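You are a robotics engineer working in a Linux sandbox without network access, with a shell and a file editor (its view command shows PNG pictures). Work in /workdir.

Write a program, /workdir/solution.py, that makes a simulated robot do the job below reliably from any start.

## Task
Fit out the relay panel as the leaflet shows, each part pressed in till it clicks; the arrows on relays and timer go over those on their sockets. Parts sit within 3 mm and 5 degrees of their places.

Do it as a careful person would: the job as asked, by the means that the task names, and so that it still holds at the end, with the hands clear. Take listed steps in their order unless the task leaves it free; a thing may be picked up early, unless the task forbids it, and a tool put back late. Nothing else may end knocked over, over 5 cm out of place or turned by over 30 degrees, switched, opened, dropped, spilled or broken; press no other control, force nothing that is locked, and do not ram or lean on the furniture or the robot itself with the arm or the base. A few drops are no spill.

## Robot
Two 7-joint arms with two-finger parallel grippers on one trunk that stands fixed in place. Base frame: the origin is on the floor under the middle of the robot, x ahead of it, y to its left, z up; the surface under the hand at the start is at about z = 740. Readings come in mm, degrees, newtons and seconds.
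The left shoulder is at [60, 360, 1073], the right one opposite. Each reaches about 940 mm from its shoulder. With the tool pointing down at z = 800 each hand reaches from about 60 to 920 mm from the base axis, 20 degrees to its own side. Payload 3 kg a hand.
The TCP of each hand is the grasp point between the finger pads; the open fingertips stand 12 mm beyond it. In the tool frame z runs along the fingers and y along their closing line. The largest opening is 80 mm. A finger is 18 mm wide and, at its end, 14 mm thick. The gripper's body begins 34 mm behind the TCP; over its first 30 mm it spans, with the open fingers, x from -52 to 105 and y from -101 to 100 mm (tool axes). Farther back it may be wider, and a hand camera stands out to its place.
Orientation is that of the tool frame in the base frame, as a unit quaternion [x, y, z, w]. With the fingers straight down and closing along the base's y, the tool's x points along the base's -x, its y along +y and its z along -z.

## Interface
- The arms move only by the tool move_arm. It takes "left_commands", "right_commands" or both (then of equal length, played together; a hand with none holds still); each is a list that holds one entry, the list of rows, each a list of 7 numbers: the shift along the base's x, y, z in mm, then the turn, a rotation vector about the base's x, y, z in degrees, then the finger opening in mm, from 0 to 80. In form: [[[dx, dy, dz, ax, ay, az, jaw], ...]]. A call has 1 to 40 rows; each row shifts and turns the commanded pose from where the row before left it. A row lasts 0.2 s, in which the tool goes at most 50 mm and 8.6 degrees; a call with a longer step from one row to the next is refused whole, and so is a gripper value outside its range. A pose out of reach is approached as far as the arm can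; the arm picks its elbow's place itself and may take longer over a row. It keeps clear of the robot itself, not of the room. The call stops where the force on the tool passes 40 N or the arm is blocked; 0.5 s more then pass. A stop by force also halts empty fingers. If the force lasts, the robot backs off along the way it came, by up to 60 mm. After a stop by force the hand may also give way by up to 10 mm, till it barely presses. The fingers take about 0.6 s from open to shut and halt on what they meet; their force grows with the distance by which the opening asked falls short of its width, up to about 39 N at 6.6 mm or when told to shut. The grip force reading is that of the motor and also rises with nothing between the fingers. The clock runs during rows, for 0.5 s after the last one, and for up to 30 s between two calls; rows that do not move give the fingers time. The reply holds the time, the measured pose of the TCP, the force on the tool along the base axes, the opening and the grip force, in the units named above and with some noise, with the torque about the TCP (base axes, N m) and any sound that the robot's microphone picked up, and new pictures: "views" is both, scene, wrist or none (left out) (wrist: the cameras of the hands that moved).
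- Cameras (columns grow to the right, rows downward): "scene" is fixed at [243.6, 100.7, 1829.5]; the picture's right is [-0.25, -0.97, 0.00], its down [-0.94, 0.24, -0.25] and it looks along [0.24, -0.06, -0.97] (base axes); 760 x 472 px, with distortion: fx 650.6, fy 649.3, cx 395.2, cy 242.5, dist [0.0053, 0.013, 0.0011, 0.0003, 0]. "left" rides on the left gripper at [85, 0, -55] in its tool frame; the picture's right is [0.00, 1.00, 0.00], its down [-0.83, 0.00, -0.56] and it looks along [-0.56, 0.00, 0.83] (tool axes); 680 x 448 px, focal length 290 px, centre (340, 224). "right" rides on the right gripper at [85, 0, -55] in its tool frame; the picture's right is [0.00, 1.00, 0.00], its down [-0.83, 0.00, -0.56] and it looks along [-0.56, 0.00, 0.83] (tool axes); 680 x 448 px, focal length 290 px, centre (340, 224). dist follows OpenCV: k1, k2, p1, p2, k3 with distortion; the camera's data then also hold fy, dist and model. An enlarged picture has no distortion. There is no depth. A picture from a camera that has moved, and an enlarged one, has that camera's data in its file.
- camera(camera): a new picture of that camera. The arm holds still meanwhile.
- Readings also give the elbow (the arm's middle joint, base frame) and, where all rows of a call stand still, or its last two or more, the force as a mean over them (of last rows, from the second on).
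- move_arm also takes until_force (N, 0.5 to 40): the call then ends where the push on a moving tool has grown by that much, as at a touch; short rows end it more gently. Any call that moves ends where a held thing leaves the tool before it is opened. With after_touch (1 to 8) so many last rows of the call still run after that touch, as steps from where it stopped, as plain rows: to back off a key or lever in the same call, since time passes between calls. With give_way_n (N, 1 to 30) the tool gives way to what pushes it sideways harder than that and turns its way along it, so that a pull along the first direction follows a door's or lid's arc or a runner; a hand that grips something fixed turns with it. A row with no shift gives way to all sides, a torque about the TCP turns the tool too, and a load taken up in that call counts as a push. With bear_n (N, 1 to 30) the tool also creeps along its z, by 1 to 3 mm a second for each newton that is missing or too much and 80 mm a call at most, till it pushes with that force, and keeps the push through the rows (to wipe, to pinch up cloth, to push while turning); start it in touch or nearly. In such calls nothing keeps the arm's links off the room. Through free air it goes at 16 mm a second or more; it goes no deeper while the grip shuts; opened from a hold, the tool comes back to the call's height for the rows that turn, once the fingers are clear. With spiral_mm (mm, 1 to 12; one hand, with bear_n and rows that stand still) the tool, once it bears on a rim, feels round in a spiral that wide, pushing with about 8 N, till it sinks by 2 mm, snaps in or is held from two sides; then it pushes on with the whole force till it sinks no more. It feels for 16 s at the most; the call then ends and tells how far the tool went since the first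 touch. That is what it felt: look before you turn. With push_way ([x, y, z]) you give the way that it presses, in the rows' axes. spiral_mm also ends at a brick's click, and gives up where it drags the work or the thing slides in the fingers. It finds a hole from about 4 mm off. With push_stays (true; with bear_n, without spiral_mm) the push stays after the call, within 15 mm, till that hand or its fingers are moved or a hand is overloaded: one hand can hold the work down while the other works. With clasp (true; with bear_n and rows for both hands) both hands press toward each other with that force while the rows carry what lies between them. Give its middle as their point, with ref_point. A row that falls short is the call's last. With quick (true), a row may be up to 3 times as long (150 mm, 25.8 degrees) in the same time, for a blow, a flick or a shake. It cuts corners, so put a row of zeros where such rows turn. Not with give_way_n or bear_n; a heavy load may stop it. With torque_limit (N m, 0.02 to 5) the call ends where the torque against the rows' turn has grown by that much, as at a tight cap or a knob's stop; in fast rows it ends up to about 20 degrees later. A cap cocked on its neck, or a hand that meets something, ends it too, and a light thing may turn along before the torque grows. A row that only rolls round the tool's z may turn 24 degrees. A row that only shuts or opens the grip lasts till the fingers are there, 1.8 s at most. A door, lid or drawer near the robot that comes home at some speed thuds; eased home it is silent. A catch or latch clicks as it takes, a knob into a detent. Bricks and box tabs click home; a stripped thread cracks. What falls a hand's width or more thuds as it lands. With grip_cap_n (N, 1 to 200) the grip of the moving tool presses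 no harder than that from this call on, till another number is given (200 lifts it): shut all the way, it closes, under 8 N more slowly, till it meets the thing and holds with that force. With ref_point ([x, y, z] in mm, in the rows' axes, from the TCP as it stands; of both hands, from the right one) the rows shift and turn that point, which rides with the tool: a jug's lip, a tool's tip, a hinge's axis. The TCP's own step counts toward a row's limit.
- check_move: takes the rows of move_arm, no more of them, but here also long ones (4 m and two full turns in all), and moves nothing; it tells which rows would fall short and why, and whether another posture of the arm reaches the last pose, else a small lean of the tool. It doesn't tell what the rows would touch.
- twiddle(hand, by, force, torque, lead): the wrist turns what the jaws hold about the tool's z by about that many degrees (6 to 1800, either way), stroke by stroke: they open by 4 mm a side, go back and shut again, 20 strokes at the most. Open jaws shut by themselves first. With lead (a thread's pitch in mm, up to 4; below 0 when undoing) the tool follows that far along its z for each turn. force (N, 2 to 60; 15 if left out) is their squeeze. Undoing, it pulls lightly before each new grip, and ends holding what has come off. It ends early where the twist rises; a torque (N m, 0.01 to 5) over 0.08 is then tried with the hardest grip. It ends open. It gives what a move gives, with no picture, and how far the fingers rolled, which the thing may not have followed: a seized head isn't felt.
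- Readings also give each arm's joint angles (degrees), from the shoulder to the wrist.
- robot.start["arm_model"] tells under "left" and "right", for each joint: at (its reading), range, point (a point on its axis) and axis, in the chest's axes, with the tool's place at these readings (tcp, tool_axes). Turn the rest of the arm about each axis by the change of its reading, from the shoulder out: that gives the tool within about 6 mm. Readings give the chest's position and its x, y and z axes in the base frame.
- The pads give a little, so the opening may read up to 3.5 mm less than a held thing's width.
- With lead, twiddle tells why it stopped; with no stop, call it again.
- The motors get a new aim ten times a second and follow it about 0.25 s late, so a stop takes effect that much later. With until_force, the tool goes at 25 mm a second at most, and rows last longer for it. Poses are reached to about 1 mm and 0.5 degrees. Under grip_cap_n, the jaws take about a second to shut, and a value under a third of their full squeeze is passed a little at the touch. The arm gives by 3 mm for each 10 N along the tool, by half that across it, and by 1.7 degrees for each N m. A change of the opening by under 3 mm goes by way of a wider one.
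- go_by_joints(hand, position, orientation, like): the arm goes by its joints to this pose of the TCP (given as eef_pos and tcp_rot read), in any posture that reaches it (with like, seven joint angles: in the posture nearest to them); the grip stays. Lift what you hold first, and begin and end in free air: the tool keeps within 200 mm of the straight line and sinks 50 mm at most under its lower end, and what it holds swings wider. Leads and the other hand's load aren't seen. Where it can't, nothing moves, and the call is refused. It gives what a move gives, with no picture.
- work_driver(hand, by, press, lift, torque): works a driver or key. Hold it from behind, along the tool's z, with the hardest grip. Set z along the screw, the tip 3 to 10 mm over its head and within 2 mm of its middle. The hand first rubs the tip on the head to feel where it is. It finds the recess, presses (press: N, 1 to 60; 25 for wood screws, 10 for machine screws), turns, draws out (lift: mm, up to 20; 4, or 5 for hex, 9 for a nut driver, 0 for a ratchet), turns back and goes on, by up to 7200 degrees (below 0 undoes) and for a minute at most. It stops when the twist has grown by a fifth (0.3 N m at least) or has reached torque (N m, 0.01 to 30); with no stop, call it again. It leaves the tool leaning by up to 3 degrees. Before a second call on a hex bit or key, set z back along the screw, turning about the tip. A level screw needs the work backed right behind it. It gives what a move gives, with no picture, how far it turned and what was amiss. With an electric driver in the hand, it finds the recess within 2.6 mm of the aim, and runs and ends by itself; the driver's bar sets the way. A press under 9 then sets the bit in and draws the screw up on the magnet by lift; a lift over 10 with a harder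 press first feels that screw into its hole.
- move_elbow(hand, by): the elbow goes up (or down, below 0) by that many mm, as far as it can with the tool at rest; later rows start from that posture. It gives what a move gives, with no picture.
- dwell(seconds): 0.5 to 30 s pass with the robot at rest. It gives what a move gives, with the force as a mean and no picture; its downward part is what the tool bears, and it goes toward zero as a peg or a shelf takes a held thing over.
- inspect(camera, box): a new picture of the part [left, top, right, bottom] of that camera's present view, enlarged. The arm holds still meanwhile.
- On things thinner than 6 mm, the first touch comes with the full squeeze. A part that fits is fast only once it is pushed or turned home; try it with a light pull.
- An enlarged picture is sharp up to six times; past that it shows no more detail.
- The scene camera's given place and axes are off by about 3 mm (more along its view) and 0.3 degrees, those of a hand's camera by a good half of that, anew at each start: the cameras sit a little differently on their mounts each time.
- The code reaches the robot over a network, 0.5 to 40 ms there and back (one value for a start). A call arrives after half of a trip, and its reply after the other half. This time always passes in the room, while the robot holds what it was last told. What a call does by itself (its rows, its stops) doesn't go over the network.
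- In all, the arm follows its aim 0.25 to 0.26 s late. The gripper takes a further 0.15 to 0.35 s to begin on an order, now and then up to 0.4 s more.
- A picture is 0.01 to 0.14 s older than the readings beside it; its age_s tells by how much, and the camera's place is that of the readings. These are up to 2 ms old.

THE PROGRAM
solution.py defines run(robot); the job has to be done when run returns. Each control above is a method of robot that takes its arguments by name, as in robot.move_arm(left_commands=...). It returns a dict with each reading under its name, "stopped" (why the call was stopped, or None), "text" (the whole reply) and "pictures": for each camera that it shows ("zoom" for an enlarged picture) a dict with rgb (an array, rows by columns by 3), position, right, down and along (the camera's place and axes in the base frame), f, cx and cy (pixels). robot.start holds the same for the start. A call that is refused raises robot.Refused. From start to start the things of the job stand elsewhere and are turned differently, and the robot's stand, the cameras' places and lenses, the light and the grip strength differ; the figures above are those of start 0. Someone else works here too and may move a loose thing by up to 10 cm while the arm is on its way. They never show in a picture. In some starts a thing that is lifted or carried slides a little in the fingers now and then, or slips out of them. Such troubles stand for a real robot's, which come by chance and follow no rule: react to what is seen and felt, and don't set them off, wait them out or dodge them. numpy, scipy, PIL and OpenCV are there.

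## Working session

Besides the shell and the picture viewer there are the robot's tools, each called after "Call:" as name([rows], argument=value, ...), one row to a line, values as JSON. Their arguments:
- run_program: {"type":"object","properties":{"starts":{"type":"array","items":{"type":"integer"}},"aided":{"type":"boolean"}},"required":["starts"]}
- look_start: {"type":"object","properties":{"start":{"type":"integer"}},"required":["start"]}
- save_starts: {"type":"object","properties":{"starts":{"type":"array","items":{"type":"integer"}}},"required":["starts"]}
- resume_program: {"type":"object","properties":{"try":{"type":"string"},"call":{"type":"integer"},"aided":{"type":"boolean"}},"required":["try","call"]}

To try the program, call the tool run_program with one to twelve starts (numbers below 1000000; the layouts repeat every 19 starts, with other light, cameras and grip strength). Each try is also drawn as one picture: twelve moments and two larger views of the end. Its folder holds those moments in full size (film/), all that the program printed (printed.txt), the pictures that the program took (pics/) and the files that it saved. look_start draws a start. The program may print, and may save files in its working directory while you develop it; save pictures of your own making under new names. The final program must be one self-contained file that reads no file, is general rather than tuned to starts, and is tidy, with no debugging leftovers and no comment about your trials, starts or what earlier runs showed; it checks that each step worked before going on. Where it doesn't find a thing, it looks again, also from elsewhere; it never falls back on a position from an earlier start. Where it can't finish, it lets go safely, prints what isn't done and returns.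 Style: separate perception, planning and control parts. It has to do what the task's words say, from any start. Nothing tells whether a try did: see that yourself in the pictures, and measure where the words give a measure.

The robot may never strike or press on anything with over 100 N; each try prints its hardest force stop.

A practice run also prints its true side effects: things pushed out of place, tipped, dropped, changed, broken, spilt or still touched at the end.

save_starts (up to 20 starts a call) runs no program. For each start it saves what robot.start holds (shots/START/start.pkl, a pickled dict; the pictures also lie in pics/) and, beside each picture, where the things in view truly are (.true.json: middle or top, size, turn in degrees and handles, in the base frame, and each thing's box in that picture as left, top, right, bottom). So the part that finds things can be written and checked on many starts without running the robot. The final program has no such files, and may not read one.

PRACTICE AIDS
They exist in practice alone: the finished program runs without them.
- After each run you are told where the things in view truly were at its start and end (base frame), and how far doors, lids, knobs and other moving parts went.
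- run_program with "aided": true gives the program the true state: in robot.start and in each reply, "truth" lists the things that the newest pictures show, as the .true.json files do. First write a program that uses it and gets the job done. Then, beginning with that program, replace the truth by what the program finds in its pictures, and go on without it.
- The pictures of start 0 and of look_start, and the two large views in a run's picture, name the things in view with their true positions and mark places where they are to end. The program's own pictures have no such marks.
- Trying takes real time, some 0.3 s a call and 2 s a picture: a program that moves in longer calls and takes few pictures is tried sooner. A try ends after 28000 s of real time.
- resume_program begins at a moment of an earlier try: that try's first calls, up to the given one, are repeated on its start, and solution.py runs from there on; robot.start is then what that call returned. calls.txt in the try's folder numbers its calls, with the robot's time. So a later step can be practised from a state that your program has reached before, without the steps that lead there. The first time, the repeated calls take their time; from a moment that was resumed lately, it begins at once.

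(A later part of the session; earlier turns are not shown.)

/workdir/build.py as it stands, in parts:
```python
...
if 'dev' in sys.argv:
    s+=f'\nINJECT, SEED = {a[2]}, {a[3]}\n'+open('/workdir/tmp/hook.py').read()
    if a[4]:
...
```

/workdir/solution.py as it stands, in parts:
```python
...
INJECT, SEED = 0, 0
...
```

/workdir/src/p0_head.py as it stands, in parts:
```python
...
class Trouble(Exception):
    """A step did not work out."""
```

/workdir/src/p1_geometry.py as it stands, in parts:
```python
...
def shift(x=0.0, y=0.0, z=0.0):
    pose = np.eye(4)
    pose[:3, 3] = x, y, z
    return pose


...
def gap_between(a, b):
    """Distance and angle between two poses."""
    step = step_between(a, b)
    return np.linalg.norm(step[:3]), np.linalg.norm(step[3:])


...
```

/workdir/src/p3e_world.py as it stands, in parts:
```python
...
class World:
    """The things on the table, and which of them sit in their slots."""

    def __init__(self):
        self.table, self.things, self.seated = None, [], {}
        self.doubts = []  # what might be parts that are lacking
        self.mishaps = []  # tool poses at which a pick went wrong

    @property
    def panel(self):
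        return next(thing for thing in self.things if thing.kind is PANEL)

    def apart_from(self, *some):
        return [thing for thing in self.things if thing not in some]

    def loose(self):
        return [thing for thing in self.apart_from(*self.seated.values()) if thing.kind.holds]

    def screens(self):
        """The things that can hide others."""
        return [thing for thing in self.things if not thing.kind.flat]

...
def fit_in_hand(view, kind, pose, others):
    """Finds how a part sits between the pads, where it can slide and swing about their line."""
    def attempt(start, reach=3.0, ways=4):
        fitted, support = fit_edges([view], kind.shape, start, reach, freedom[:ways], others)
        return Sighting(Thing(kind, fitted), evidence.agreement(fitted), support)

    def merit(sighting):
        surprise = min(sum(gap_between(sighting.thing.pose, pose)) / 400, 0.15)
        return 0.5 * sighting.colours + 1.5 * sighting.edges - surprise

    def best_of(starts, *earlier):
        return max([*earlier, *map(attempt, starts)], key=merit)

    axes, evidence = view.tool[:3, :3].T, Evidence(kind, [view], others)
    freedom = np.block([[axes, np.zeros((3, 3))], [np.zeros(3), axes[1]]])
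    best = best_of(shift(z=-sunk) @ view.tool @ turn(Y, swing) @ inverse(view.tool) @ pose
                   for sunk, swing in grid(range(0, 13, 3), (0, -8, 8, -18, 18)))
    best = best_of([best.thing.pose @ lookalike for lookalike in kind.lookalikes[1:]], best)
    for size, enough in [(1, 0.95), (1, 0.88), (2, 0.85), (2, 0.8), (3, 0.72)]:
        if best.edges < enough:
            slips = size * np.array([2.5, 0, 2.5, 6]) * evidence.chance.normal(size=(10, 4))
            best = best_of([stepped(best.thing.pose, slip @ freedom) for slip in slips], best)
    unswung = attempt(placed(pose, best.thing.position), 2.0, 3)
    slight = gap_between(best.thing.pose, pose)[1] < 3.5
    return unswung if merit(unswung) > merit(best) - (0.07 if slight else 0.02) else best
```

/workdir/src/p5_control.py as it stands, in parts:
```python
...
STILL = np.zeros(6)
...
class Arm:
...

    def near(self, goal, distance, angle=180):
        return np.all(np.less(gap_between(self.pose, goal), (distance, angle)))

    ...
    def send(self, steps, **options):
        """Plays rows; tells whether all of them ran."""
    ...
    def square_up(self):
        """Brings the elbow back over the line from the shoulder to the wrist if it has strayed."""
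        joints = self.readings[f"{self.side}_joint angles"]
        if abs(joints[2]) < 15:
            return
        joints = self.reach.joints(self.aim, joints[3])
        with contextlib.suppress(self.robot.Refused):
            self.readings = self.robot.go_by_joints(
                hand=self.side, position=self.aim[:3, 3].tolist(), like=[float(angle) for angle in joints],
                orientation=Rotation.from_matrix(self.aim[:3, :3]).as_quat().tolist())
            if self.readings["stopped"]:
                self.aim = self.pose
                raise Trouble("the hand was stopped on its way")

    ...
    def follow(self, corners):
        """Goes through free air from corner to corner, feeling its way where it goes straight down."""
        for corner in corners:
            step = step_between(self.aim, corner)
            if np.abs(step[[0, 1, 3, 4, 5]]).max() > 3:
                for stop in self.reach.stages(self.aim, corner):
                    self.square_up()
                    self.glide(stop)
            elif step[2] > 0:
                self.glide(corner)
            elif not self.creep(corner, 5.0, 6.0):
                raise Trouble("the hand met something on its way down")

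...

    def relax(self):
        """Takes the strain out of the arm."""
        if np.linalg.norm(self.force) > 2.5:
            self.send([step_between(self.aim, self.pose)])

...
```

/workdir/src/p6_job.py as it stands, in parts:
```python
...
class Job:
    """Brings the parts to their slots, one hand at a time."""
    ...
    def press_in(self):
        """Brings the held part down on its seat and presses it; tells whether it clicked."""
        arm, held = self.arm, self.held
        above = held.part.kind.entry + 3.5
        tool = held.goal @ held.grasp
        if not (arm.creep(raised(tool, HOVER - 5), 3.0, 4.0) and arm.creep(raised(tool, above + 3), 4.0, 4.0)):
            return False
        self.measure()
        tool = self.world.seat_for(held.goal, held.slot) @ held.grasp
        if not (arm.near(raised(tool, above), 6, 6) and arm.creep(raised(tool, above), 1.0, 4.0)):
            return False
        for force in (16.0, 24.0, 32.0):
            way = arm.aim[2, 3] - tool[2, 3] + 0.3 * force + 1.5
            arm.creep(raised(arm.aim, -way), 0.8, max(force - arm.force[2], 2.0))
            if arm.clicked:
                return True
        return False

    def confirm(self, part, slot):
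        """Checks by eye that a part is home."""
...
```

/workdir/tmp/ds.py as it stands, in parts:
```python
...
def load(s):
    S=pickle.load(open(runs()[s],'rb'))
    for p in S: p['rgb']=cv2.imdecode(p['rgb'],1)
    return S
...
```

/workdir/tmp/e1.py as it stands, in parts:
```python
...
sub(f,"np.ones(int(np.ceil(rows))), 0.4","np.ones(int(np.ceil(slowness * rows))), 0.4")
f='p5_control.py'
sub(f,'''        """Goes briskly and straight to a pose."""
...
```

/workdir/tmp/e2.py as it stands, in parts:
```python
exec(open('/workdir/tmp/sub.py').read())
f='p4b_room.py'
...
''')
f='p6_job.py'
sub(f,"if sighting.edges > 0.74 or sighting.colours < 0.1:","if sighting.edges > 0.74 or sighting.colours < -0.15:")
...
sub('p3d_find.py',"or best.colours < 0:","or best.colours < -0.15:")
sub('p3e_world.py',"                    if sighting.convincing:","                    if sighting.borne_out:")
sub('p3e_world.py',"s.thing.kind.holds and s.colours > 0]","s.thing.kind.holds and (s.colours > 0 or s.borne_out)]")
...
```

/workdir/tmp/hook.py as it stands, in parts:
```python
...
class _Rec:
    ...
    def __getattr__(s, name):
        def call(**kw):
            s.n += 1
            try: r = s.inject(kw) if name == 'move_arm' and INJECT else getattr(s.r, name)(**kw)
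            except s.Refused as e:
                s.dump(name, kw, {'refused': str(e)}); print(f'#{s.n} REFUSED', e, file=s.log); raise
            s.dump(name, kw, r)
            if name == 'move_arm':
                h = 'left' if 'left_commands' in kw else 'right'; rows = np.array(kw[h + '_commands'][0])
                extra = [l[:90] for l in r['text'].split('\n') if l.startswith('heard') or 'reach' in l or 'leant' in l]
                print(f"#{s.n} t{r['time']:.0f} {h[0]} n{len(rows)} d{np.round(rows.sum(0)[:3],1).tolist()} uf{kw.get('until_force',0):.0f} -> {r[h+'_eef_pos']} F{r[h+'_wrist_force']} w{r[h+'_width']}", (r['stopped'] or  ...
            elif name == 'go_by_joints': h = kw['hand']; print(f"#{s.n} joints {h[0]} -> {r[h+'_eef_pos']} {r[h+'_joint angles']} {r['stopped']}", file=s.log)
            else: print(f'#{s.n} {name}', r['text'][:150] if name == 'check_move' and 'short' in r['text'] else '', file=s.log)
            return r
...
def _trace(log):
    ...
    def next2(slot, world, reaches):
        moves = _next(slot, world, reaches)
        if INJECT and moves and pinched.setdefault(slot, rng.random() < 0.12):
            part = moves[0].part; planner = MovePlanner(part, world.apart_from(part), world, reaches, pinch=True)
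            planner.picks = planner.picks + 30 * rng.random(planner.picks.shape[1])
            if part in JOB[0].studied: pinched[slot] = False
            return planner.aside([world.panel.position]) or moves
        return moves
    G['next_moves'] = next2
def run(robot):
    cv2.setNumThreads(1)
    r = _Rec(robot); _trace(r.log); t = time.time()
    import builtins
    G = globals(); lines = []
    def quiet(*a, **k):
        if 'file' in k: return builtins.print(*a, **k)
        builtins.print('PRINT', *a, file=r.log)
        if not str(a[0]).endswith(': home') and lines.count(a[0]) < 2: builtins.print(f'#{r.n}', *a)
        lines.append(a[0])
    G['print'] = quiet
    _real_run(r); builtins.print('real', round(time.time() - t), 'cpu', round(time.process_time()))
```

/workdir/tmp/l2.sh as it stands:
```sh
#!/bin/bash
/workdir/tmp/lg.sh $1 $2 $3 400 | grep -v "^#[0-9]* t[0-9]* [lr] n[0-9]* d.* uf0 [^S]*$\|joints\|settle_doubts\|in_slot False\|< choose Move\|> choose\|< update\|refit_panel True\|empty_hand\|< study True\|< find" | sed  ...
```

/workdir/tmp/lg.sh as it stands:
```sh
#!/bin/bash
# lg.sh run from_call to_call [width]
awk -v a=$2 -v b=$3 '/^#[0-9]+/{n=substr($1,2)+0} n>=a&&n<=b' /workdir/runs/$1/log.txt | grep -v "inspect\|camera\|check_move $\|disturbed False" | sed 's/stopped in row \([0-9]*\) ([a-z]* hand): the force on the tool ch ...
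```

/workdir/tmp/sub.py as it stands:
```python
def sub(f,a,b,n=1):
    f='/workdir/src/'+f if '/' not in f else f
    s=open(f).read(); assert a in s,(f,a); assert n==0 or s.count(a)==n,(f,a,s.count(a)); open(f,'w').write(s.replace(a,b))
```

```bash
cd /workdir; python3 - <<'E'
exec(open('tmp/sub.py').read())
# (a) prefer the unswung fit where the edges cannot tell
sub('p3e_world.py','''    slight = gap_between(best.thing.pose, pose)[1] < 3.5
    return unswung if merit(unswung) > merit(best) - (0.07 if slight else 0.02) else best''',
'''    swing = gap_between(best.thing.pose, pose)[1]
    doubtful = swing < 3.5 or (swing < 12 and unswung.edges > best.edges - 0.01)
    return unswung if merit(unswung) > merit(best) - (0.07 if doubtful else 0.02) else best''')
# (c) say why a call was stopped
sub('p5_control.py','''    def near(self, goal''','''    @property
    def hitch(self):
        """Why the last call was stopped."""
        return "the part left the fingers" if "left the tool" in self.readings["stopped"] else "the hand met something"

    def near(self, goal''')
sub('p5_control.py','raise Trouble("the hand was stopped on its way")','raise Trouble(f"{self.hitch} on the way")',2)
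sub('p5_control.py','raise Trouble("the hand met something on its way down")','raise Trouble(f"{self.hitch} on the way down")')
sub('p5_control.py','''    def relax(self):''','''    def feel_in(self, force):
        """Feels round on a rim till the held part sinks in, and presses it down."""
        self.send([STILL] * 3, bear_n=float(force), spiral_mm=3.0, push_way=[0.0, 0.0, -1.0])
        self.aim = self.pose

    def relax(self):''')
sub('p6_job.py','''            if arm.clicked:
                return True
        return False
''','''            if arm.clicked:
                return True
        arm.feel_in(30.0)
        return arm.clicked
''')
E
cp tmp/hook.py tmp/hook_plain.py
python3 - <<'E'
s=open('/workdir/tmp/hook.py').read()
s=s.replace("    G['next_moves'] = next2\n","""    G['next_moves'] = next2
    _press, _measure, biased, inpress = Job.press_in, Job.measure, set(), []
    def press2(job):
        inpress.append(1)
        try: return _press(job)
        finally: inpress.pop()
    def measure2(job):
        _measure(job)
        if SEED == 77 and inpress and job.held.slot not in biased:
            biased.add(job.held.slot); a = rng.uniform(0, 6.283); m = rng.uniform(1.8, 3.2)
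            d = m * np.array([np.cos(a), np.sin(a), 0]); job.held.grasp = shift(*d) @ job.held.grasp
            print('BIAS', job.held.part.kind.name, d.round(1), file=log)
    Job.press_in, Job.measure = press2, measure2
""")
s=s.replace("if l.startswith('heard') or","if l.startswith('heard') or 'spiral' in l or 'first touch' in l or")
s=s.replace("            if name == 'move_arm':\n","            if 'spiral_mm' in kw: print('SPIRAL', r['stopped'], '||', r['text'][:600].replace('\\n', ' / '), file=s.log)\n            if name == 'move_arm':\n")
open('/workdir/tmp/hook.py','w').write(s)
E
python3 build.py dev 0 77; (OMP_NUM_THREADS=1 timeout 550 python3 tmp/a4.py 0 8 n > tmp/a4_out.txt 2>&1; tail -12 tmp/a4_out.txt)
```

```text
2401 lines
('asis', 'new') 34 bad 0 rejected 0 time 1.08
('slid', 'new') 34 bad 0 rejected 0 time 1.09
('swung', 'new') 34 bad 0 rejected 0 time 1.07
```

Call:
run_program(starts=[89,98,99], aided=true)

```text
start 89: the program ran to its end; ended at 961 s after 578 calls; force stops 0; side effects: none; picture: runs/024_start89/film.png
truly, at the start (base frame, mm): relay panel middle [608.0, 26.0, 759.0], turned 11.0 degrees; cartridge fuse middle [428.0, 201.0, 747.0], turned -18.0 degrees; cartridge fuse middle [410.0, 90.0, 747.0], turned -146.0 degrees; cartridge fuse middle [537.0, 370.0, 757.0], turned -6.0 degrees; fuse cover middle [654.0, 379.0, 775.0], turned -5.0 degrees; amber relay middle [410.0, -157.0, 771.0], turned 78.0 degrees; amber relay middle [432.0, -274.0, 771.0], turned -86.0 degrees; amber relay middle [591.0, -374.0, 781.0], turned -40.0 degrees; blue timer middle [716.0, -277.0, 774.0], turned -172.0 degrees; green terminal plug middle [665.0, -170.0, 747.0], turned -172.0 degrees; orange terminal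 plug middle [460.0, -124.0, 755.0], turned -72.0 degrees; relay board middle [574.0, -290.0, 752.0], turned -90.0 degrees; fuse board middle [602.0, 279.0, 750.0], turned -87.0 degrees; relay panel leaflet middle [912.0, -64.0, 873.0], turned -89.0 degrees
truly, at the end (base frame, mm): relay panel middle [608.0, 26.0, 759.0], turned 11.0 degrees; cartridge fuse middle [514.0, 8.0, 773.0], turned 11.0 degrees; cartridge fuse middle [507.0, 40.0, 773.0], turned 11.0 degrees; cartridge fuse middle [520.0, -25.0, 773.0], turned 11.0 degrees; fuse cover middle [514.0, 7.0, 779.0], turned 11.0 degrees; amber relay middle [592.0, 57.0, 787.0], turned 11.0 degrees; amber relay middle [655.0, 69.0, 787.0], turned 11.0 degrees; amber relay middle [605.0, -10.0, 787.0], turned 11.0 degrees; blue timer middle [667.0, 3.0, 789.0], turned 11.0 degrees; green terminal plug middle [717.0, 77.0, 768.0], turned 12.0 degrees; orange terminal plug middle [728.0, 18.0, 767.0], turned 11.0 degrees
#578 All parts are home.
real 1301 cpu 174

start 98: the program ran to its end; ended at 1388 s after 836 calls; force stops 0; side effects: none; picture: runs/024_start98/film.png
truly, at the start (base frame, mm): relay panel middle [604.0, -60.0, 759.0], turned -90.0 degrees; cartridge fuse middle [427.0, 97.0, 747.0], turned -32.0 degrees; cartridge fuse middle [564.0, 175.0, 757.0], turned -46.0 degrees; cartridge fuse middle [468.0, -104.0, 747.0], turned -15.0 degrees; fuse cover middle [489.0, 313.0, 772.0], turned -37.0 degrees; amber relay middle [715.0, -109.0, 771.0], turned -164.0 degrees; amber relay middle [420.0, -34.0, 771.0], turned -130.0 degrees; amber relay middle [472.0, -161.0, 771.0], turned -101.0 degrees; blue timer middle [733.0, -261.0, 774.0], turned 136.0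 degrees; green terminal plug middle [417.0, -146.0, 754.0], turned -153.0 degrees; orange terminal plug middle [474.0, -209.0, 754.0], turned 135.0 degrees; relay board middle [536.0, -366.0, 752.0], turned -82.0 degrees; fuse board middle [594.0, 244.0, 750.0], turned -85.0 degrees; relay panel leaflet middle [864.0, 37.0, 873.0], turned -86.0 degrees
truly, at the end (base frame, mm): relay panel middle [606.0, -61.0, 759.0], turned -91.0 degrees; cartridge fuse middle [607.0, 35.0, 773.0], turned -91.0 degrees; cartridge fuse middle [574.0, 36.0, 773.0], turned -91.0 degrees; cartridge fuse middle [640.0, 34.0, 773.0], turned 89.0 degrees; fuse cover middle [607.0, 35.0, 779.0], turned -91.0 degrees; amber relay middle [639.0, -115.0, 787.0], turned -91.0 degrees; amber relay middle [640.0, -51.0, 787.0], turned -91.0 degrees; amber relay middle [572.0, -50.0, 787.0], turned -91.0 degrees; blue timer middle [571.0, -114.0, 789.0], turned -91.0 degrees; green terminal plug middle [634.0, -177.0, 768.0], turned -91.0 degrees; orange terminal plug middle [574.0, -176.0, 768.0], turned -91.0 degrees
#95 middle fuse: things do not lie as they did
#169 back fuse: the part left the fingers on the way
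#170 The relay is out of the fingers.
#509 relay K3: things do not lie as they did
#546 relay K3: things do not lie as they did
#589 relay K3: the part left the fingers on the way
#590 The relay is out of the fingers.
#836 All parts are home.
real 1857 cpu 354

start 99: the program ran to its end; ended at 1066 s after 645 calls; force stops 0; side effects: none; picture: runs/024_start99/film.png
truly, at the start (base frame, mm): relay panel middle [533.0, -64.0, 759.0], turned -85.0 degrees; cartridge fuse middle [652.0, 93.0, 747.0], turned -65.0 degrees; cartridge fuse middle [726.0, 150.0, 757.0], turned -112.0 degrees; cartridge fuse middle [641.0, 352.0, 747.0], turned 169.0 degrees; fuse cover middle [686.0, 258.0, 775.0], turned 140.0 degrees; amber relay middle [658.0, -62.0, 771.0], turned -28.0 degrees; amber relay middle [781.0, -237.0, 771.0], turned 90.0 degrees; amber relay middle [605.0, -454.0, 771.0], turned 125.0 degrees; blue timer middle [738.0, -167.0, 757.0], turned 95.0 degrees; green terminal plug middle [758.0, -69.0, 754.0], turned 137.0 degrees; orange terminal plug middle [792.0, -323.0, 747.0], turned -90.0 degrees; fuse board middle [624.0, 220.0, 750.0], turned -90.0 degrees; relay board middle [624.0, -340.0, 752.0], turned -90.0 degrees
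truly, at the end (base frame, mm): relay panel middle [534.0, -63.0, 759.0], turned -85.0 degrees; cartridge fuse middle [559.0, 36.0, 773.0], turned -85.0 degrees; cartridge fuse middle [527.0, 33.0, 773.0], turned -85.0 degrees; cartridge fuse middle [494.0, 30.0, 773.0], turned 95.0 degrees; fuse cover middle [527.0, 32.0, 779.0], turned 95.0 degrees; amber relay middle [567.0, -51.0, 787.0], turned -85.0 degrees; amber relay middle [500.0, -56.0, 787.0], turned -86.0 degrees; amber relay middle [573.0, -114.0, 787.0], turned -85.0 degrees; blue timer middle [505.0, -120.0, 789.0], turned -85.0 degrees; green terminal plug middle [573.0, -176.0, 768.0], turned -86.0 degrees; orange terminal plug middle [514.0, -182.0, 768.0], turned -86.0 degrees
#645 All parts are home.
real 1419 cpu 192
```

```bash
cd /workdir; for r in 024_start89 024_start98 024_start99; do echo == $r; grep -E "^BIAS|^SPIRAL|< press_in|uf(1[1-9]|[23][0-9]) " runs/$r/log.txt | grep -v "d\[0.0, 0.0, 22.0\]" | sed 's/stopped in row.*the comm[a-z]*/STOP/; s/ t[0-9]* / /' | cut -c1-420; done
```

```text
== 024_start89
BIAS fuse [-1.4  1.1  0. ]
#112 l n22 d[0.0, 0.0, -16.8] uf17 -> [514.9, 7.4, 779.0] F[-0.8, -0.1, 0.3] w13.5 STOP heard: snap
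< press_in True  [15.3s]
BIAS fuse [-2.   0.9  0. ]
#152 l n22 d[0.0, 0.0, -17.0] uf16 -> [506.6, 39.3, 778.2] F[2.2, -1.9, -0.6] w13.3 STOP heard: snap
< press_in True  [19.1s]
BIAS fuse [ 3.2 -0.2  0. ]
#192 l n21 d[0.0, 0.0, -16.7] uf17 -> [524.8, -24.7, 782.2] F[-0.5, 0.1, 1.0] w13.4 STOP
#193 l n16 d[0.0, 0.0, -12.5] uf23 -> [525.0, -24.9, 782.1] F[-0.3, 0.7, 2.7] w13.4 STOP
#194 l n19 d[0.0, 0.0, -14.8] uf29 -> [525.2, -24.9, 782.1] F[0.2, 0.3, 2.4] w13.4 STOP
SPIRAL STOP pose is now the measured one || time: 310.1 / left_eef_pos: [521.7, -24.9, 776.2] / left_tcp_rot: [-0.099, 0.994, -0.006, -0.042] / left_wrist_force: [-1.3, 1.8, 3.4] / left_mean force: [0.06, 1.4, 9.31] / left_ft_torque: [0.04, -0.08, -0.03] / left_width: 13.2 / left_gripper_force: 28.7 / left_joint angles: [39.2, 37.2, 0.1, 112.0, 6.9, 34.1, 44.9] / left_elbow: [258.5, 198.0, 1274.1] / right_eef_pos: [3
< press_in True  [43.5s]
BIAS fuse cover [1.6 1.6 0. ]
#234 l n21 d[0.0, 0.0, -16.3] uf17 -> [513.6, 6.4, 800.4] F[-1.7, -1.0, 0.3] w13.5 STOP heard: snap
< press_in True  [14.9s]
BIAS relay [2.1 1.9 0. ]
#270 l n30 d[0.0, 0.0, -23.3] uf16 -> [593.8, 58.5, 820.4] F[0.6, 0.6, 0.3] w33.8 STOP
#271 l n27 d[0.0, 0.0, -21.2] uf24 -> [594.3, 58.5, 820.4] F[0.0, 1.0, 0.2] w33.8 STOP
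#272 l n30 d[0.0, 0.0, -23.6] uf32 -> [593.8, 58.7, 820.2] F[0.4, -0.9, 1.1] w33.8 STOP
SPIRAL STOP pose is now the measured one || time: 436.6 / left_eef_pos: [592.4, 57.2, 807.1] / left_tcp_rot: [0.996, 0.093, 0.015, -0.002] / left_wrist_force: [0.2, 1.0, 1.2] / left_mean force: [-1.39, 0.57, 7.91] / left_ft_torque: [0.02, -0.03, -0.03] / left_width: 33.8 / left_gripper_force: 28.9 / left_joint angles: [16.6, 34.5, 13.0, 113.4, -15.8, 32.6, -128.7] / left_elbow: [289.0, 273.7, 1288.6] / right_eef_pos:
< press_in True  [37.9s]
BIAS relay [-1.1  2.7  0. ]
#310 l n29 d[0.0, 0.0, -23.0] uf17 -> [651.1, 71.4, 819.9] F[-0.9, 0.0, -0.8] w33.7 STOP
#311 l n26 d[0.0, 0.0, -20.7] uf25 -> [651.6, 71.3, 819.8] F[0.0, 0.3, 1.1] w33.7 STOP
#312 l n29 d[0.0, 0.0, -23.0] uf31 -> [652.0, 71.5, 819.5] F[-0.2, -0.4, 1.6] w33.7 STOP
SPIRAL STOP pose is now the measured one || time: 506.1 / left_eef_pos: [653.7, 69.5, 806.7] / left_tcp_rot: [-0.098, 0.995, 0.001, 0.018] / left_wrist_force: [-1.9, 1.3, 2.6] / left_mean force: [-0.53, 0.6, 7.77] / left_ft_torque: [-0.01, -0.01, 0.04] / left_width: 33.7 / left_gripper_force: 29.5 / left_joint angles: [39.7, 41.0, -14.4, 101.9, 13.6, 37.2, 29.4] / left_elbow: [278.8, 207.6, 1256.4] / right_eef_pos: [
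< press_in True  [44.8s]
BIAS relay [ 1.8 -2.1  0. ]
#354 r n30 d[0.0, 0.0, -23.2] uf17 -> [606.9, -11.8, 820.1] F[-0.6, -1.2, -0.1] w33.8 STOP
#355 r n27 d[0.0, 0.0, -21.4] uf24 -> [606.9, -11.8, 820.1] F[-0.9, 0.0, 0.9] w33.8 STOP
#356 r n30 d[0.0, 0.0, -23.8] uf31 -> [608.1, -11.5, 820.0] F[0.3, -0.3, 1.6] w33.8 STOP
SPIRAL STOP pose is now the measured one || time: 576.3 / left_eef_pos: [399.5, 400.1, 1300.0] / left_tcp_rot: [-0.002, 1.0, 0.002, 0.0] / left_wrist_force: [0.8, 0.2, -0.1] / left_mean force: [-0.08, 0.02, 0.08] / left_ft_torque: [-0.01, 0.0, -0.02] / left_width: 49.7 / left_gripper_force: 0.2 / left_joint angles: [13.2, -36.9, -12.4, 118.4, -7.7, 97.8, 2.4] / left_elbow: [-60.7, 404.0, 1373.2] / right_eef_pos: [604
< press_in True  [40.4s]
BIAS timer [-0.3  2.   0. ]
#396 r n30 d[0.0, 0.0, -23.5] uf17 -> [666.8, 3.0, 807.8] F[-0.7, -3.1, 0.0] w34.1 STOP heard: snap
< press_in True  [21.2s]
BIAS green plug [-0.8 -1.7  0. ]
#522 r n25 d[0.0, 0.0, -19.3] uf16 -> [716.6, 77.5, 782.6] F[-0.4, 0.2, 0.5] w14.3 STOP
#523 r n15 d[0.0, 0.0, -11.9] uf24 -> [716.7, 77.4, 778.8] F[-6.6, -5.1, 12.1] w14.3  heard: snap
< press_in True  [28.5s]
BIAS orange plug [ 2.6 -0.5  0. ]
#566 l n25 d[0.0, 0.0, -19.3] uf16 -> [730.9, 17.8, 789.5] F[-0.7, 1.1, 0.2] w14.4 STOP
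#567 l n21 d[0.0, 0.0, -16.6] uf24 -> [731.0, 17.7, 789.5] F[0.2, 0.2, 2.3] w14.4 STOP
#568 l n24 d[0.0, 0.0, -19.0] uf30 -> [731.8, 17.6, 789.4] F[-0.5, 0.4, 3.3] w14.4 STOP
SPIRAL STOP pose is now the measured one || time: 945.6 / left_eef_pos: [728.1, 18.6, 780.5] / left_tcp_rot: [-0.093, 0.996, -0.001, -0.003] / left_wrist_force: [-0.6, 0.8, 2.6] / left_mean force: [-0.75, 0.48, 10.44] / left_ft_torque: [0.01, -0.03, 0.02] / left_width: 14.4 / left_gripper_force: 29.6 / left_joint angles: [30.0, 58.9, -4.3, 70.2, 5.1, 51.2, 35.3] / left_elbow: [330.8, 209.8, 1165.2] / right_eef_pos: [
< press_in True  [53.3s]
== 024_start98
BIAS fuse [ 2.5 -1.7  0. ]
#143 l n22 d[0.0, 0.0, -16.9] uf16 -> [603.9, 35.7, 779.6] F[-1.6, 3.5, 2.9] w13.1 STOP heard: snap
< press_in True  [17.8s]
BIAS fuse [-2.3 -0.9  0. ]
#249 l n21 d[0.0, 0.0, -16.6] uf16 -> [638.5, 35.2, 779.3] F[-5.3, 4.4, 11.7] w13.5  heard: snap
< press_in True  [16.1s]
BIAS fuse [ 2.3 -0.   0. ]
#346 l n21 d[0.0, 0.0, -16.8] uf16 -> [573.0, 37.8, 779.7] F[-0.2, -0.8, 0.8] w13.1 STOP heard: snap
< press_in True  [16.8s]
BIAS fuse cover [ 2.2 -0.4  0. ]
#386 l n21 d[0.0, 0.0, -16.4] uf16 -> [608.7, 35.7, 800.1] F[-1.8, 4.5, -1.9] w13.5 STOP heard: snap
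< press_in True  [15.6s]
BIAS relay [1.  2.8 0. ]
#425 l n30 d[0.0, 0.0, -23.2] uf17 -> [642.2, -51.5, 819.6] F[0.0, 0.4, -0.2] w34.0 STOP
#426 l n26 d[0.0, 0.0, -20.3] uf24 -> [642.6, -52.7, 819.6] F[-0.7, -0.1, 0.3] w34.0 STOP
#427 l n29 d[0.0, 0.0, -22.7] uf32 -> [643.0, -52.0, 819.7] F[-0.1, 0.9, 1.9] w34.0 STOP
SPIRAL STOP pose is now the measured one || time: 714.0 / left_eef_pos: [639.7, -50.3, 806.5] / left_tcp_rot: [0.009, 1.0, -0.003, 0.002] / left_wrist_force: [-0.7, -0.2, 1.0] / left_mean force: [-1.61, 0.81, 7.55] / left_ft_torque: [-0.01, 0.04, -0.04] / left_width: 34.0 / left_gripper_force: 38.9 / left_joint angles: [37.3, 47.9, -2.5, 86.7, 2.9, 45.0, 32.7] / left_elbow: [293.2, 186.4, 1224.9] / right_eef_pos: [40
< press_in True  [38.1s]
BIAS relay [ 1.7 -0.6  0. ]
#469 r n30 d[0.0, 0.0, -23.4] uf17 -> [639.7, -115.0, 819.5] F[-0.3, -0.9, -0.2] w33.7 STOP
#470 r n26 d[0.0, 0.0, -20.5] uf24 -> [639.1, -113.7, 806.9] F[-5.4, -0.2, 16.5] w33.7  heard: snap
< press_in True  [25.9s]
BIAS relay [ 1.5 -1.   0. ]
#689 l n30 d[0.0, 0.0, -23.2] uf16 -> [571.7, -51.4, 818.7] F[-1.3, 1.6, -0.2] w33.8 STOP
#690 l n27 d[0.0, 0.0, -20.9] uf24 -> [571.7, -50.5, 816.7] F[0.4, 0.2, -0.2] w33.8 STOP
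#691 l n27 d[0.0, 0.0, -21.3] uf32 -> [571.3, -50.3, 806.5] F[-5.1, 9.5, 21.3] w33.8  heard: snap
< press_in True  [38.7s]
BIAS timer [-2.7  0.1  0. ]
#733 r n30 d[0.0, 0.0, -23.3] uf17 -> [572.4, -112.3, 820.1] F[-0.6, -0.1, 0.0] w33.6 STOP
#734 r n27 d[0.0, 0.0, -21.1] uf24 -> [572.2, -112.3, 820.0] F[0.4, -1.0, 1.0] w33.6 STOP
#735 r n30 d[0.0, 0.0, -23.4] uf31 -> [570.8, -114.1, 807.0] F[-2.8, -4.9, 3.3] w33.6 STOP heard: snap
< press_in True  [35.7s]
BIAS green plug [2.2 0.4 0. ]
#779 l n25 d[0.0, 0.0, -19.3] uf16 -> [634.9, -179.1, 788.5] F[0.3, 0.7, 0.7] w14.2 STOP
#780 l n21 d[0.0, 0.0, -16.7] uf23 -> [635.3, -178.8, 788.5] F[0.2, -0.9, 1.2] w14.2 STOP
#781 l n24 d[0.0, 0.0, -19.1] uf31 -> [635.8, -179.7, 788.7] F[-0.5, 0.1, 4.2] w14.2 STOP
SPIRAL STOP pose is now the measured one || time: 1302.0 / left_eef_pos: [634.2, -176.3, 779.8] / left_tcp_rot: [0.713, 0.702, 0.004, -0.004] / left_wrist_force: [-0.7, -0.2, 2.7] / left_mean force: [-1.06, 0.87, 9.42] / left_ft_torque: [0.06, 0.0, 0.03] / left_width: 14.2 / left_gripper_force: 38.6 / left_joint angles: [44.6, 69.5, -2.9, 50.3, 2.6, 60.6, -48.6] / left_elbow: [292.7, 134.8, 1106.3] / right_eef_pos: [
< press_in True  [49.0s]
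BIAS orange plug [-2.5 -0.4  0. ]
#826 l n25 d[0.0, 0.0, -19.4] uf16 -> [574.3, -173.8, 781.4] F[-3.2, -1.3, 11.1] w14.3  heard: snap
< press_in True  [25.3s]
== 024_start99
BIAS fuse [-1.6  2.5  0. ]
#112 l n22 d[0.0, 0.0, -16.8] uf17 -> [526.6, 34.1, 784.1] F[-0.2, -0.4, -1.3] w13.2 STOP
#113 l n18 d[0.0, 0.0, -14.4] uf25 -> [526.8, 34.0, 778.5] F[-8.7, 3.7, 17.6] w13.2  heard: snap
< press_in True  [16.3s]
BIAS fuse [-2.1  0.3  0. ]
#160 l n22 d[0.0, 0.0, -17.2] uf16 -> [559.5, 36.0, 779.1] F[-5.0, 0.6, 12.2] w13.3  heard: snap
< press_in True  [18.6s]
BIAS fuse [ 2.4 -0.6  0. ]
#199 l n21 d[0.0, 0.0, -16.8] uf17 -> [493.1, 30.8, 780.0] F[-6.1, -1.8, 13.4] w13.6  heard: snap
< press_in True  [17.6s]
BIAS fuse cover [-2.1  2.4  0. ]
#240 l n21 d[0.0, 0.0, -16.1] uf17 -> [528.3, 33.5, 803.8] F[0.5, -0.5, -1.3] w13.5 STOP
#241 l n15 d[0.0, 0.0, -11.8] uf25 -> [526.5, 32.8, 799.9] F[-10.7, -1.9, 15.8] w13.5  heard: snap
< press_in True  [22.3s]
BIAS relay [-2.6  1.7  0. ]
#282 l n30 d[0.0, 0.0, -23.6] uf16 -> [569.4, -47.7, 820.1] F[-0.8, -0.3, 0.1] w33.7 STOP
#283 l n27 d[0.0, 0.0, -21.2] uf24 -> [569.6, -47.4, 820.1] F[-0.2, -0.4, 0.6] w33.7 STOP
#284 l n30 d[0.0, 0.0, -23.6] uf31 -> [569.9, -47.4, 819.7] F[1.2, 1.0, 0.8] w33.7 STOP
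SPIRAL STOP pose is now the measured one || time: 438.7 / left_eef_pos: [567.8, -50.1, 806.8] / left_tcp_rot: [0.999, 0.04, 0.006, 0.001] / left_wrist_force: [0.3, -0.1, -0.3] / left_mean force: [-0.82, 0.81, 7.57] / left_ft_torque: [0.07, -0.01, 0.01] / left_width: 33.7 / left_gripper_force: 27.0 / left_joint angles: [26.9, 39.9, 12.8, 103.1, -14.1, 37.9, -127.5] / left_elbow: [285.8, 224.2, 1262.8] / right_eef_pos:
< press_in True  [46.8s]
BIAS relay [-1.9  1.8  0. ]
#327 r n30 d[0.0, 0.0, -23.5] uf16 -> [573.9, -112.0, 820.9] F[-0.2, -0.2, 0.0] w33.4 STOP
#328 r n27 d[0.0, 0.0, -21.0] uf24 -> [574.0, -111.9, 820.8] F[0.8, -0.1, -0.1] w33.4 STOP
#329 r n30 d[0.0, 0.0, -23.3] uf32 -> [574.4, -111.7, 820.6] F[-0.6, -0.8, 0.7] w33.4 STOP
SPIRAL STOP pose is now the measured one || time: 517.5 / left_eef_pos: [399.8, 399.1, 1301.0] / left_tcp_rot: [-0.002, 1.0, 0.0, 0.002] / left_wrist_force: [0.2, 0.1, 0.3] / left_mean force: [-0.03, 0.04, 0.0] / left_ft_torque: [-0.05, -0.01, -0.03] / left_width: 50.1 / left_gripper_force: 0.1 / left_joint angles: [-7.4, -35.6, 0.5, 118.4, 0.3, 97.0, -6.8] / left_elbow: [-56.0, 343.8, 1378.0] / right_eef_pos: [571.8
< press_in True  [36.9s]
BIAS relay [-0.8 -2.8  0. ]
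#371 r n30 d[0.0, 0.0, -23.4] uf16 -> [496.3, -54.8, 819.9] F[-0.5, 1.1, 1.1] w33.9 STOP
#372 r n28 d[0.0, 0.0, -21.8] uf23 -> [496.5, -54.8, 819.8] F[0.0, 0.4, 0.8] w33.9 STOP
#373 r n31 d[0.0, 0.0, -24.1] uf31 -> [498.2, -54.9, 819.3] F[-0.2, 0.6, 1.5] w33.9 STOP
SPIRAL STOP pose is now the measured one || time: 594.6 / left_eef_pos: [399.9, 399.1, 1300.9] / left_tcp_rot: [-0.002, 1.0, 0.0, 0.002] / left_wrist_force: [0.4, -1.0, 0.0] / left_mean force: [-0.02, 0.09, 0.04] / left_ft_torque: [-0.01, 0.06, -0.01] / left_width: 50.1 / left_gripper_force: 0.1 / left_joint angles: [-7.4, -35.6, 0.5, 118.4, 0.3, 97.0, -6.8] / left_elbow: [-56.0, 343.8, 1378.0] / right_eef_pos: [499.
< press_in True  [42.3s]
BIAS timer [1.8 1.8 0. ]
#462 r n30 d[0.0, 0.0, -23.3] uf17 -> [507.2, -123.5, 820.5] F[-0.5, -0.5, 0.9] w33.8 STOP
#463 r n26 d[0.0, 0.0, -20.7] uf23 -> [507.6, -123.2, 820.4] F[0.0, -0.6, 0.2] w33.8 STOP
#464 r n29 d[0.0, 0.0, -23.0] uf32 -> [507.5, -123.3, 820.1] F[0.1, -0.2, -0.2] w33.8 STOP
SPIRAL STOP pose is now the measured one || time: 758.2 / left_eef_pos: [399.9, 399.1, 1301.0] / left_tcp_rot: [-0.002, 1.0, 0.0, 0.002] / left_wrist_force: [0.4, 0.1, 0.2] / left_mean force: [0.1, -0.01, 0.11] / left_ft_torque: [0.03, 0.01, 0.01] / left_width: 50.1 / left_gripper_force: 0.0 / left_joint angles: [-7.3, -35.6, 0.5, 118.4, 0.3, 97.0, -6.7] / left_elbow: [-56.0, 343.8, 1378.0] / right_eef_pos: [504.2, -
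< press_in True  [37.1s]
BIAS green plug [-2.  -1.4  0. ]
#505 r n24 d[0.0, 0.0, -19.2] uf16 -> [572.7, -175.9, 788.3] F[0.8, -3.0, 1.9] w14.7 STOP
#506 r n20 d[0.0, 0.0, -15.5] uf22 -> [572.8, -176.2, 780.8] F[-3.3, -6.1, 18.4] w14.7  heard: snap
< press_in True  [28.6s]
BIAS orange plug [0.8 1.9 0. ]
#635 l n24 d[0.0, 0.0, -19.2] uf17 -> [513.8, -182.3, 783.3] F[-0.5, -0.6, 0.3] w14.4 STOP
#636 l n15 d[0.0, 0.0, -11.3] uf24 -> [514.1, -182.2, 779.5] F[-6.6, 5.0, 15.2] w14.4  heard: snap
< press_in True  [29.0s]
```

```bash
cd /workdir; sh tmp/l2.sh 024_start98 470 700 260; grep -A12 "^SPIRAL" runs/024_start99/log.txt | grep -v "^#\|SPIRAL" | head -20; python3 - <<'E'
import pickle
f=open('/workdir/runs/024_start99/rec.pkl','rb')
while True:
    try: n,kw,r=pickle.load(f)
    except EOFError: break
    if 'spiral_mm' in kw: print(r['stopped']); print([l for l in r['text'].split('\n') if not l.startswith(('left_','right_','chest','truth'))][:8]); break
E
```

```text
#470 t779 r n26 d[0.0, 0.0, -20.5] uf24 -> [639.1, -113.7, 806.9] F[-5.4, -0.2, 16.5] w33.7  heard: snap
< press_in True 
> let_go
#473 t784 r n11 d[0.0, 0.0, 42.0] uf6 -> [638.3, -114.2, 848.9] F[-1.0, 0.3, -0.2] w50.0 
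> confirm relay@[640.0, -112.5, 786.2]y-90.6t0.0 relay K2
< glance S(relay@[640.2, -114.2, 784.8]y-90.6t0.0 c0.13 e0.77)
> study relay@[640.0, -112.5, 786.2]y-90.6t0.0
< examine S(relay@[639.8, -114.7, 786.0]y-90.6t0.0 c0.67 e0.90) 
< in_slot True [639.8, -114.7, 786.0]y-90.6t0.0 seat [640.2, -114.2, 787.0]y-90.6t0.0
PRINT relay K2: home
> fill relay K3
> study relay@[484.0, -116.7, 755.7]y63.5t90.0
< examine S(relay@[484.9, -116.2, 755.7]y71.2t90.0 c0.89 e0.80) 
> pick Move(relay@[484.9, -116.2, 755.7]y71.2t90.0 left grasp[8.3, 0.0, 23.1] lean56.3 w34.0 gap8.0  rel8.0 -> [528.0, -234.0, 771.4]y180.0t0.0 None c16.6)
#507 t845 l n5 d[0.0, 0.0, -20.9] uf6 -> [485.4, -93.4, 806.1] F[-1.1, -0.4, -0.6] w79.7 
< hover S(relay@[484.7, -117.8, 755.7]y-109.1t90.0 c0.53 e0.85)
< disturbed True 
! pick things do not lie as they did
PRINT relay K3: things do not lie as they did
#511 t851 l n13 d[0.0, 0.0, 63.9] uf10 -> [485.8, -94.0, 869.6] F[0.3, 0.0, -0.8] w49.9 
> look_round [484.9, -116.2, 755.7]
> study relay@[485.1, -116.8, 756.9]y-125.1t90.0
< examine S(relay@[484.8, -116.1, 756.2]y65.5t90.0 c0.88 e0.88) 
> pick Move(relay@[484.8, -116.1, 756.2]y65.5t90.0 left grasp[3.3, 0.0, 5.7] lean56.3 w34.0 gap8.0  rel8.0 -> [528.0, -234.0, 771.4]y180.0t0.0 None c21.8)
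#544 t899 l n6 d[0.0, 0.0, -25.4] uf6 -> [485.2, -110.3, 802.3] F[-0.3, -0.3, -0.1] w79.8 
< hover S(relay@[484.6, -116.8, 756.2]y-114.9t90.0 c0.53 e0.93)
< disturbed True 
! pick things do not lie as they did
PRINT relay K3: things do not lie as they did
#548 t905 l n14 d[0.0, 0.0, 68.2] uf10 -> [485.6, -109.7, 870.6] F[0.4, -0.2, 0.1] w49.8 
> look_round [484.8, -116.1, 756.2]
> study relay@[485.0, -116.3, 756.8]y156.2t90.0
< examine S(relay@[485.4, -116.3, 755.7]y64.9t90.0 c0.88 e0.85) 
> pick Move(relay@[485.4, -116.3, 755.7]y64.9t90.0 left grasp[7.1, 0.0, 24.6] lean45.0 w34.0 gap8.0  rel8.0 -> [501.0, -81.0, 771.4]y90.0t0.0 None c25.1)
#581 t955 l n5 d[0.0, 0.0, -22.1] uf6 -> [487.3, -92.2, 805.7] F[0.1, -0.3, 0.4] w79.5 
< hover S(relay@[485.0, -117.4, 755.7]y-115.4t90.0 c0.71 e0.78)
#584 t957 l n2 d[-0.6, -0.9, -5.3] uf5 -> [486.6, -93.2, 800.7] F[-0.1, 0.0, 0.4] w49.6 
#585 t959 l n6 d[-0.2, 0.1, -22.3] uf5 -> [486.7, -93.3, 777.5] F[-0.2, -0.2, 0.1] w49.6 
#586 t961 l n8 d[-0.3, 0.1, -14.9] uf5 -> [487.1, -92.7, 763.3] F[-0.2, 1.0, 0.5] w49.6 
#588 t965 l n8 d[0.0, 0.0, 22.0] uf20 -> [487.3, -93.2, 784.8] F[1.0, 0.0, -0.5] w33.7 
PRINT relay K3: the part left the fingers on the way
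PRINT The relay is out of the fingers.
#591 t970 l n7 d[0.0, 0.0, 33.8] uf10 -> [487.2, -93.2, 869.5] F[-0.2, 0.3, -0.3] w0.0 
> look_round [486.8, -92.7, 836.1]
< examine S(relay@[495.7, -80.1, 756.7]y173.5t90.0 c0.68 e0.82) 
> study relay@[495.7, -80.1, 756.7]y173.5t90.0
< examine S(relay@[495.7, -79.8, 757.2]y-32.6t90.0 c0.88 e0.91) 
> pick Move(relay@[495.7, -79.8, 757.2]y-32.6t90.0 left grasp[8.3, 0.0, 23.1] lean56.3 w34.0 gap8.0  rel8.0 -> [537.0, -234.0, 771.4]y180.0t0.0 None c18.2)
#625 t1026 l n4 d[0.0, 0.0, -19.5] uf6 -> [497.7, -56.6, 807.7] F[-0.2, 1.1, 0.7] w80.3 
< hover S(relay@[495.4, -78.7, 757.2]y147.0t90.0 c0.55 e0.89)
#628 t1029 l n2 d[0.0, 1.0, -5.1] uf5 -> [499.0, -55.7, 802.6] F[0.5, 0.5, 0.0] w49.8 
#629 t1031 l n6 d[-0.3, -0.0, -22.0] uf5 -> [498.0, -55.1, 781.1] F[0.4, -0.4, 0.4] w49.8 
#630 t1033 l n8 d[0.0, -0.2, -15.2] uf5 -> [497.9, -55.6, 765.3] F[-0.5, -0.6, 0.4] w49.8 
#632 t1037 l n8 d[0.0, 0.0, 22.0] uf20 -> [498.8, -56.2, 787.5] F[-0.6, 0.0, -1.0] w33.6 
#642 t1058 l n6 d[0.0, 0.0, -30.0] uf6 -> [529.1, -234.2, 837.4] F[-0.7, 0.1, -0.5] w33.6 
< fit_in_hand S(relay@[537.8, -234.3, 813.0]y-179.9t0.3 c0.47 e0.92)
< choose_for_held Move(relay@[537.8, -234.3, 813.0]y-179.9t0.3 left grasp[8.4, 0.1, 24.6] lean56.3 w34.0 gap0.0  rel8.0 -> [537.0, -234.0, 771.4]y180.0t0.0 None c2.4) 
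> put_down
#645 t1061 l n2 d[-0.4, -0.0, -3.9] uf4 -> [529.1, -233.6, 833.4] F[0.0, 0.4, -0.5] w33.6 
#646 t1063 l n9 d[-0.1, -0.1, -33.1] uf4 -> [529.7, -234.3, 799.0] F[0.0, -0.1, -1.5] w33.6 
#647 t1065 l n12 d[-0.3, 0.1, -6.7] uf2 -> [529.0, -234.7, 795.8] F[-0.5, -0.1, 0.6] w33.6 STOP9n
> let_go
#649 t1070 l n11 d[0.0, 0.0, 42.0] uf6 -> [529.1, -234.1, 837.6] F[0.3, 0.3, -0.5] w49.6 
> study relay@[537.4, -234.5, 771.2]y-179.8t0.0
< examine S(relay@[537.4, -233.7, 770.0]y-179.8t0.0 c0.76 e0.78) 
> pick Move(relay@[537.4, -233.7, 770.0]y-179.8t0.0 left grasp[0.0, 0.0, 21.5] lean0.0 w34.0 gap8.0  rel8.0 -> [572.9, -50.5, 787.0]y-91.0t0.0 relay K3 c0.0)
< hover S(relay@[536.9, -233.9, 770.0]y179.5t0.0 c0.77 e0.83)
#672 t1108 l n2 d[-0.4, -0.2, -5.0] uf5 -> [537.6, -233.4, 829.4] F[-0.1, -0.2, 0.3] w49.6 
#673 t1110 l n6 d[-0.2, -0.2, -22.3] uf5 -> [538.0, -232.6, 806.8] F[0.0, 0.2, -0.8] w49.6 
#674 t1112 l n8 d[-0.3, -0.4, -15.1] uf5 -> [537.4, -233.8, 791.1] F[-0.5, 0.6, 0.0] w49.6 
#676 t1116 l n8 d[0.0, 0.0, 22.0] uf20 -> [536.7, -232.7, 813.9] F[0.1, -0.3, -1.3] w33.8 
#680 t1125 l n3 d[0.0, 0.0, -14.4] uf6 -> [573.3, -50.7, 850.0] F[0.1, 0.2, -0.8] w33.8 
< fit_in_hand S(relay@[573.9, -50.9, 829.4]y-91.0t0.1 c0.72 e0.93)
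< choose_for_held Move(relay@[573.9, -50.9, 829.4]y-91.0t0.1 left grasp[-0.1, -0.5, 20.7] lean0.0 w34.0 gap0.0  rel8.0 -> [572.2, -50.0, 787.0]y-91.0t0.0 relay K3 c0.0) 
> press_in
#684 t1127 l n2 d[-1.3, 0.7, -5.5] uf4 -> [571.8, -49.9, 844.9] F[-0.7, 0.0, -0.3] w33.8 
#685 t1129 l n5 d[-0.0, 0.0, -17.1] uf4 -> [571.8, -49.7, 828.6] F[1.1, 1.7, -0.4] w33.8 
< fit_in_hand S(relay@[571.7, -49.8, 809.3]y-91.0t0.1 c0.80 e0.92)
BIAS relay [ 1.5 -1.   0. ]
#688 t1131 l n5 d[-0.5, -1.7, -4.4] uf4 -> [571.8, -51.6, 823.2] F[-0.4, 0.6, -0.4] w33.8 
#689 t1135 l n30 d[0.0, 0.0, -23.2] uf16 -> [571.7, -51.4, 818.7] F[-1.3, 1.6, -0.2] w33.8 STOP17
#690 t1139 l n27 d[0.0, 0.0, -20.9] uf24 -> [571.7, -50.5, 816.7] F[0.4, 0.2, -0.2] w33.8 STOP18
#691 t1145 l n27 d[0.0, 0.0, -21.3] uf32 -> [571.3, -50.3, 806.5] F[-5.1, 9.5, 21.3] w33.8  heard: snap
< press_in True 
> let_go
#694 t1150 l n11 d[0.0, 0.0, 42.0] uf6 -> [570.3, -51.4, 849.0] F[-0.4, -1.2, -0.4] w49.7 
> confirm relay@[572.0, -48.7, 787.0]y-90.6t0.0 relay K3
< glance S(relay@[571.9, -50.0, 785.7]y-90.9t0.0 c0.74 e0.88)
< in_slot True [571.9, -50.0, 785.7]y-90.9t0.0 seat [571.9, -50.0, 787.0]y-90.9t0.0
PRINT relay K3: home
> fill timer
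> study timer@[733.4, -262.3, 773.1]y136.3t0.0
< press_in True  [46.8s]
> let_go
> confirm relay@[566.3, -52.8, 786.2]y-85.4t0.0 relay K1
< glance S(relay@[567.1, -49.9, 786.0]y-85.4t0.0 c0.84 e0.87)
< in_slot True [567.1, -49.9, 786.0]y-85.4t0.0 seat [567.1, -49.9, 787.0]y-85.4t0.0 [0.0s]
PRINT relay K1: home
> fill relay K2
> choose relay K2
--
< press_in True  [36.9s]
> let_go
> confirm relay@[570.1, -115.8, 786.0]y-85.1t0.0 relay K2
< glance S(relay@[571.8, -113.2, 786.0]y-85.4t0.0 c0.34 e0.81)
< in_slot True [571.8, -113.2, 786.0]y-85.4t0.0 seat [571.8, -113.2, 787.0]y-85.4t0.0 [0.0s]
PRINT relay K2: home
> fill relay K3
> choose relay K3
--
< press_in True  [42.3s]
> let_go
stopped in row 3 (left hand): it sank and bears again, or is held from two sides; the commanded pose is now the measured one
['time: 438.7', "left joints allow a turn about the tool's z of: [100.0, -280.0]", 'the left tool went since the first touch: [-1.5, -2.9, -13.0]', 'heard: snap', 'stopped in row 3 (left hand): it sank and bears again, or is held from two sides; the commanded pose is now the measured one']
```

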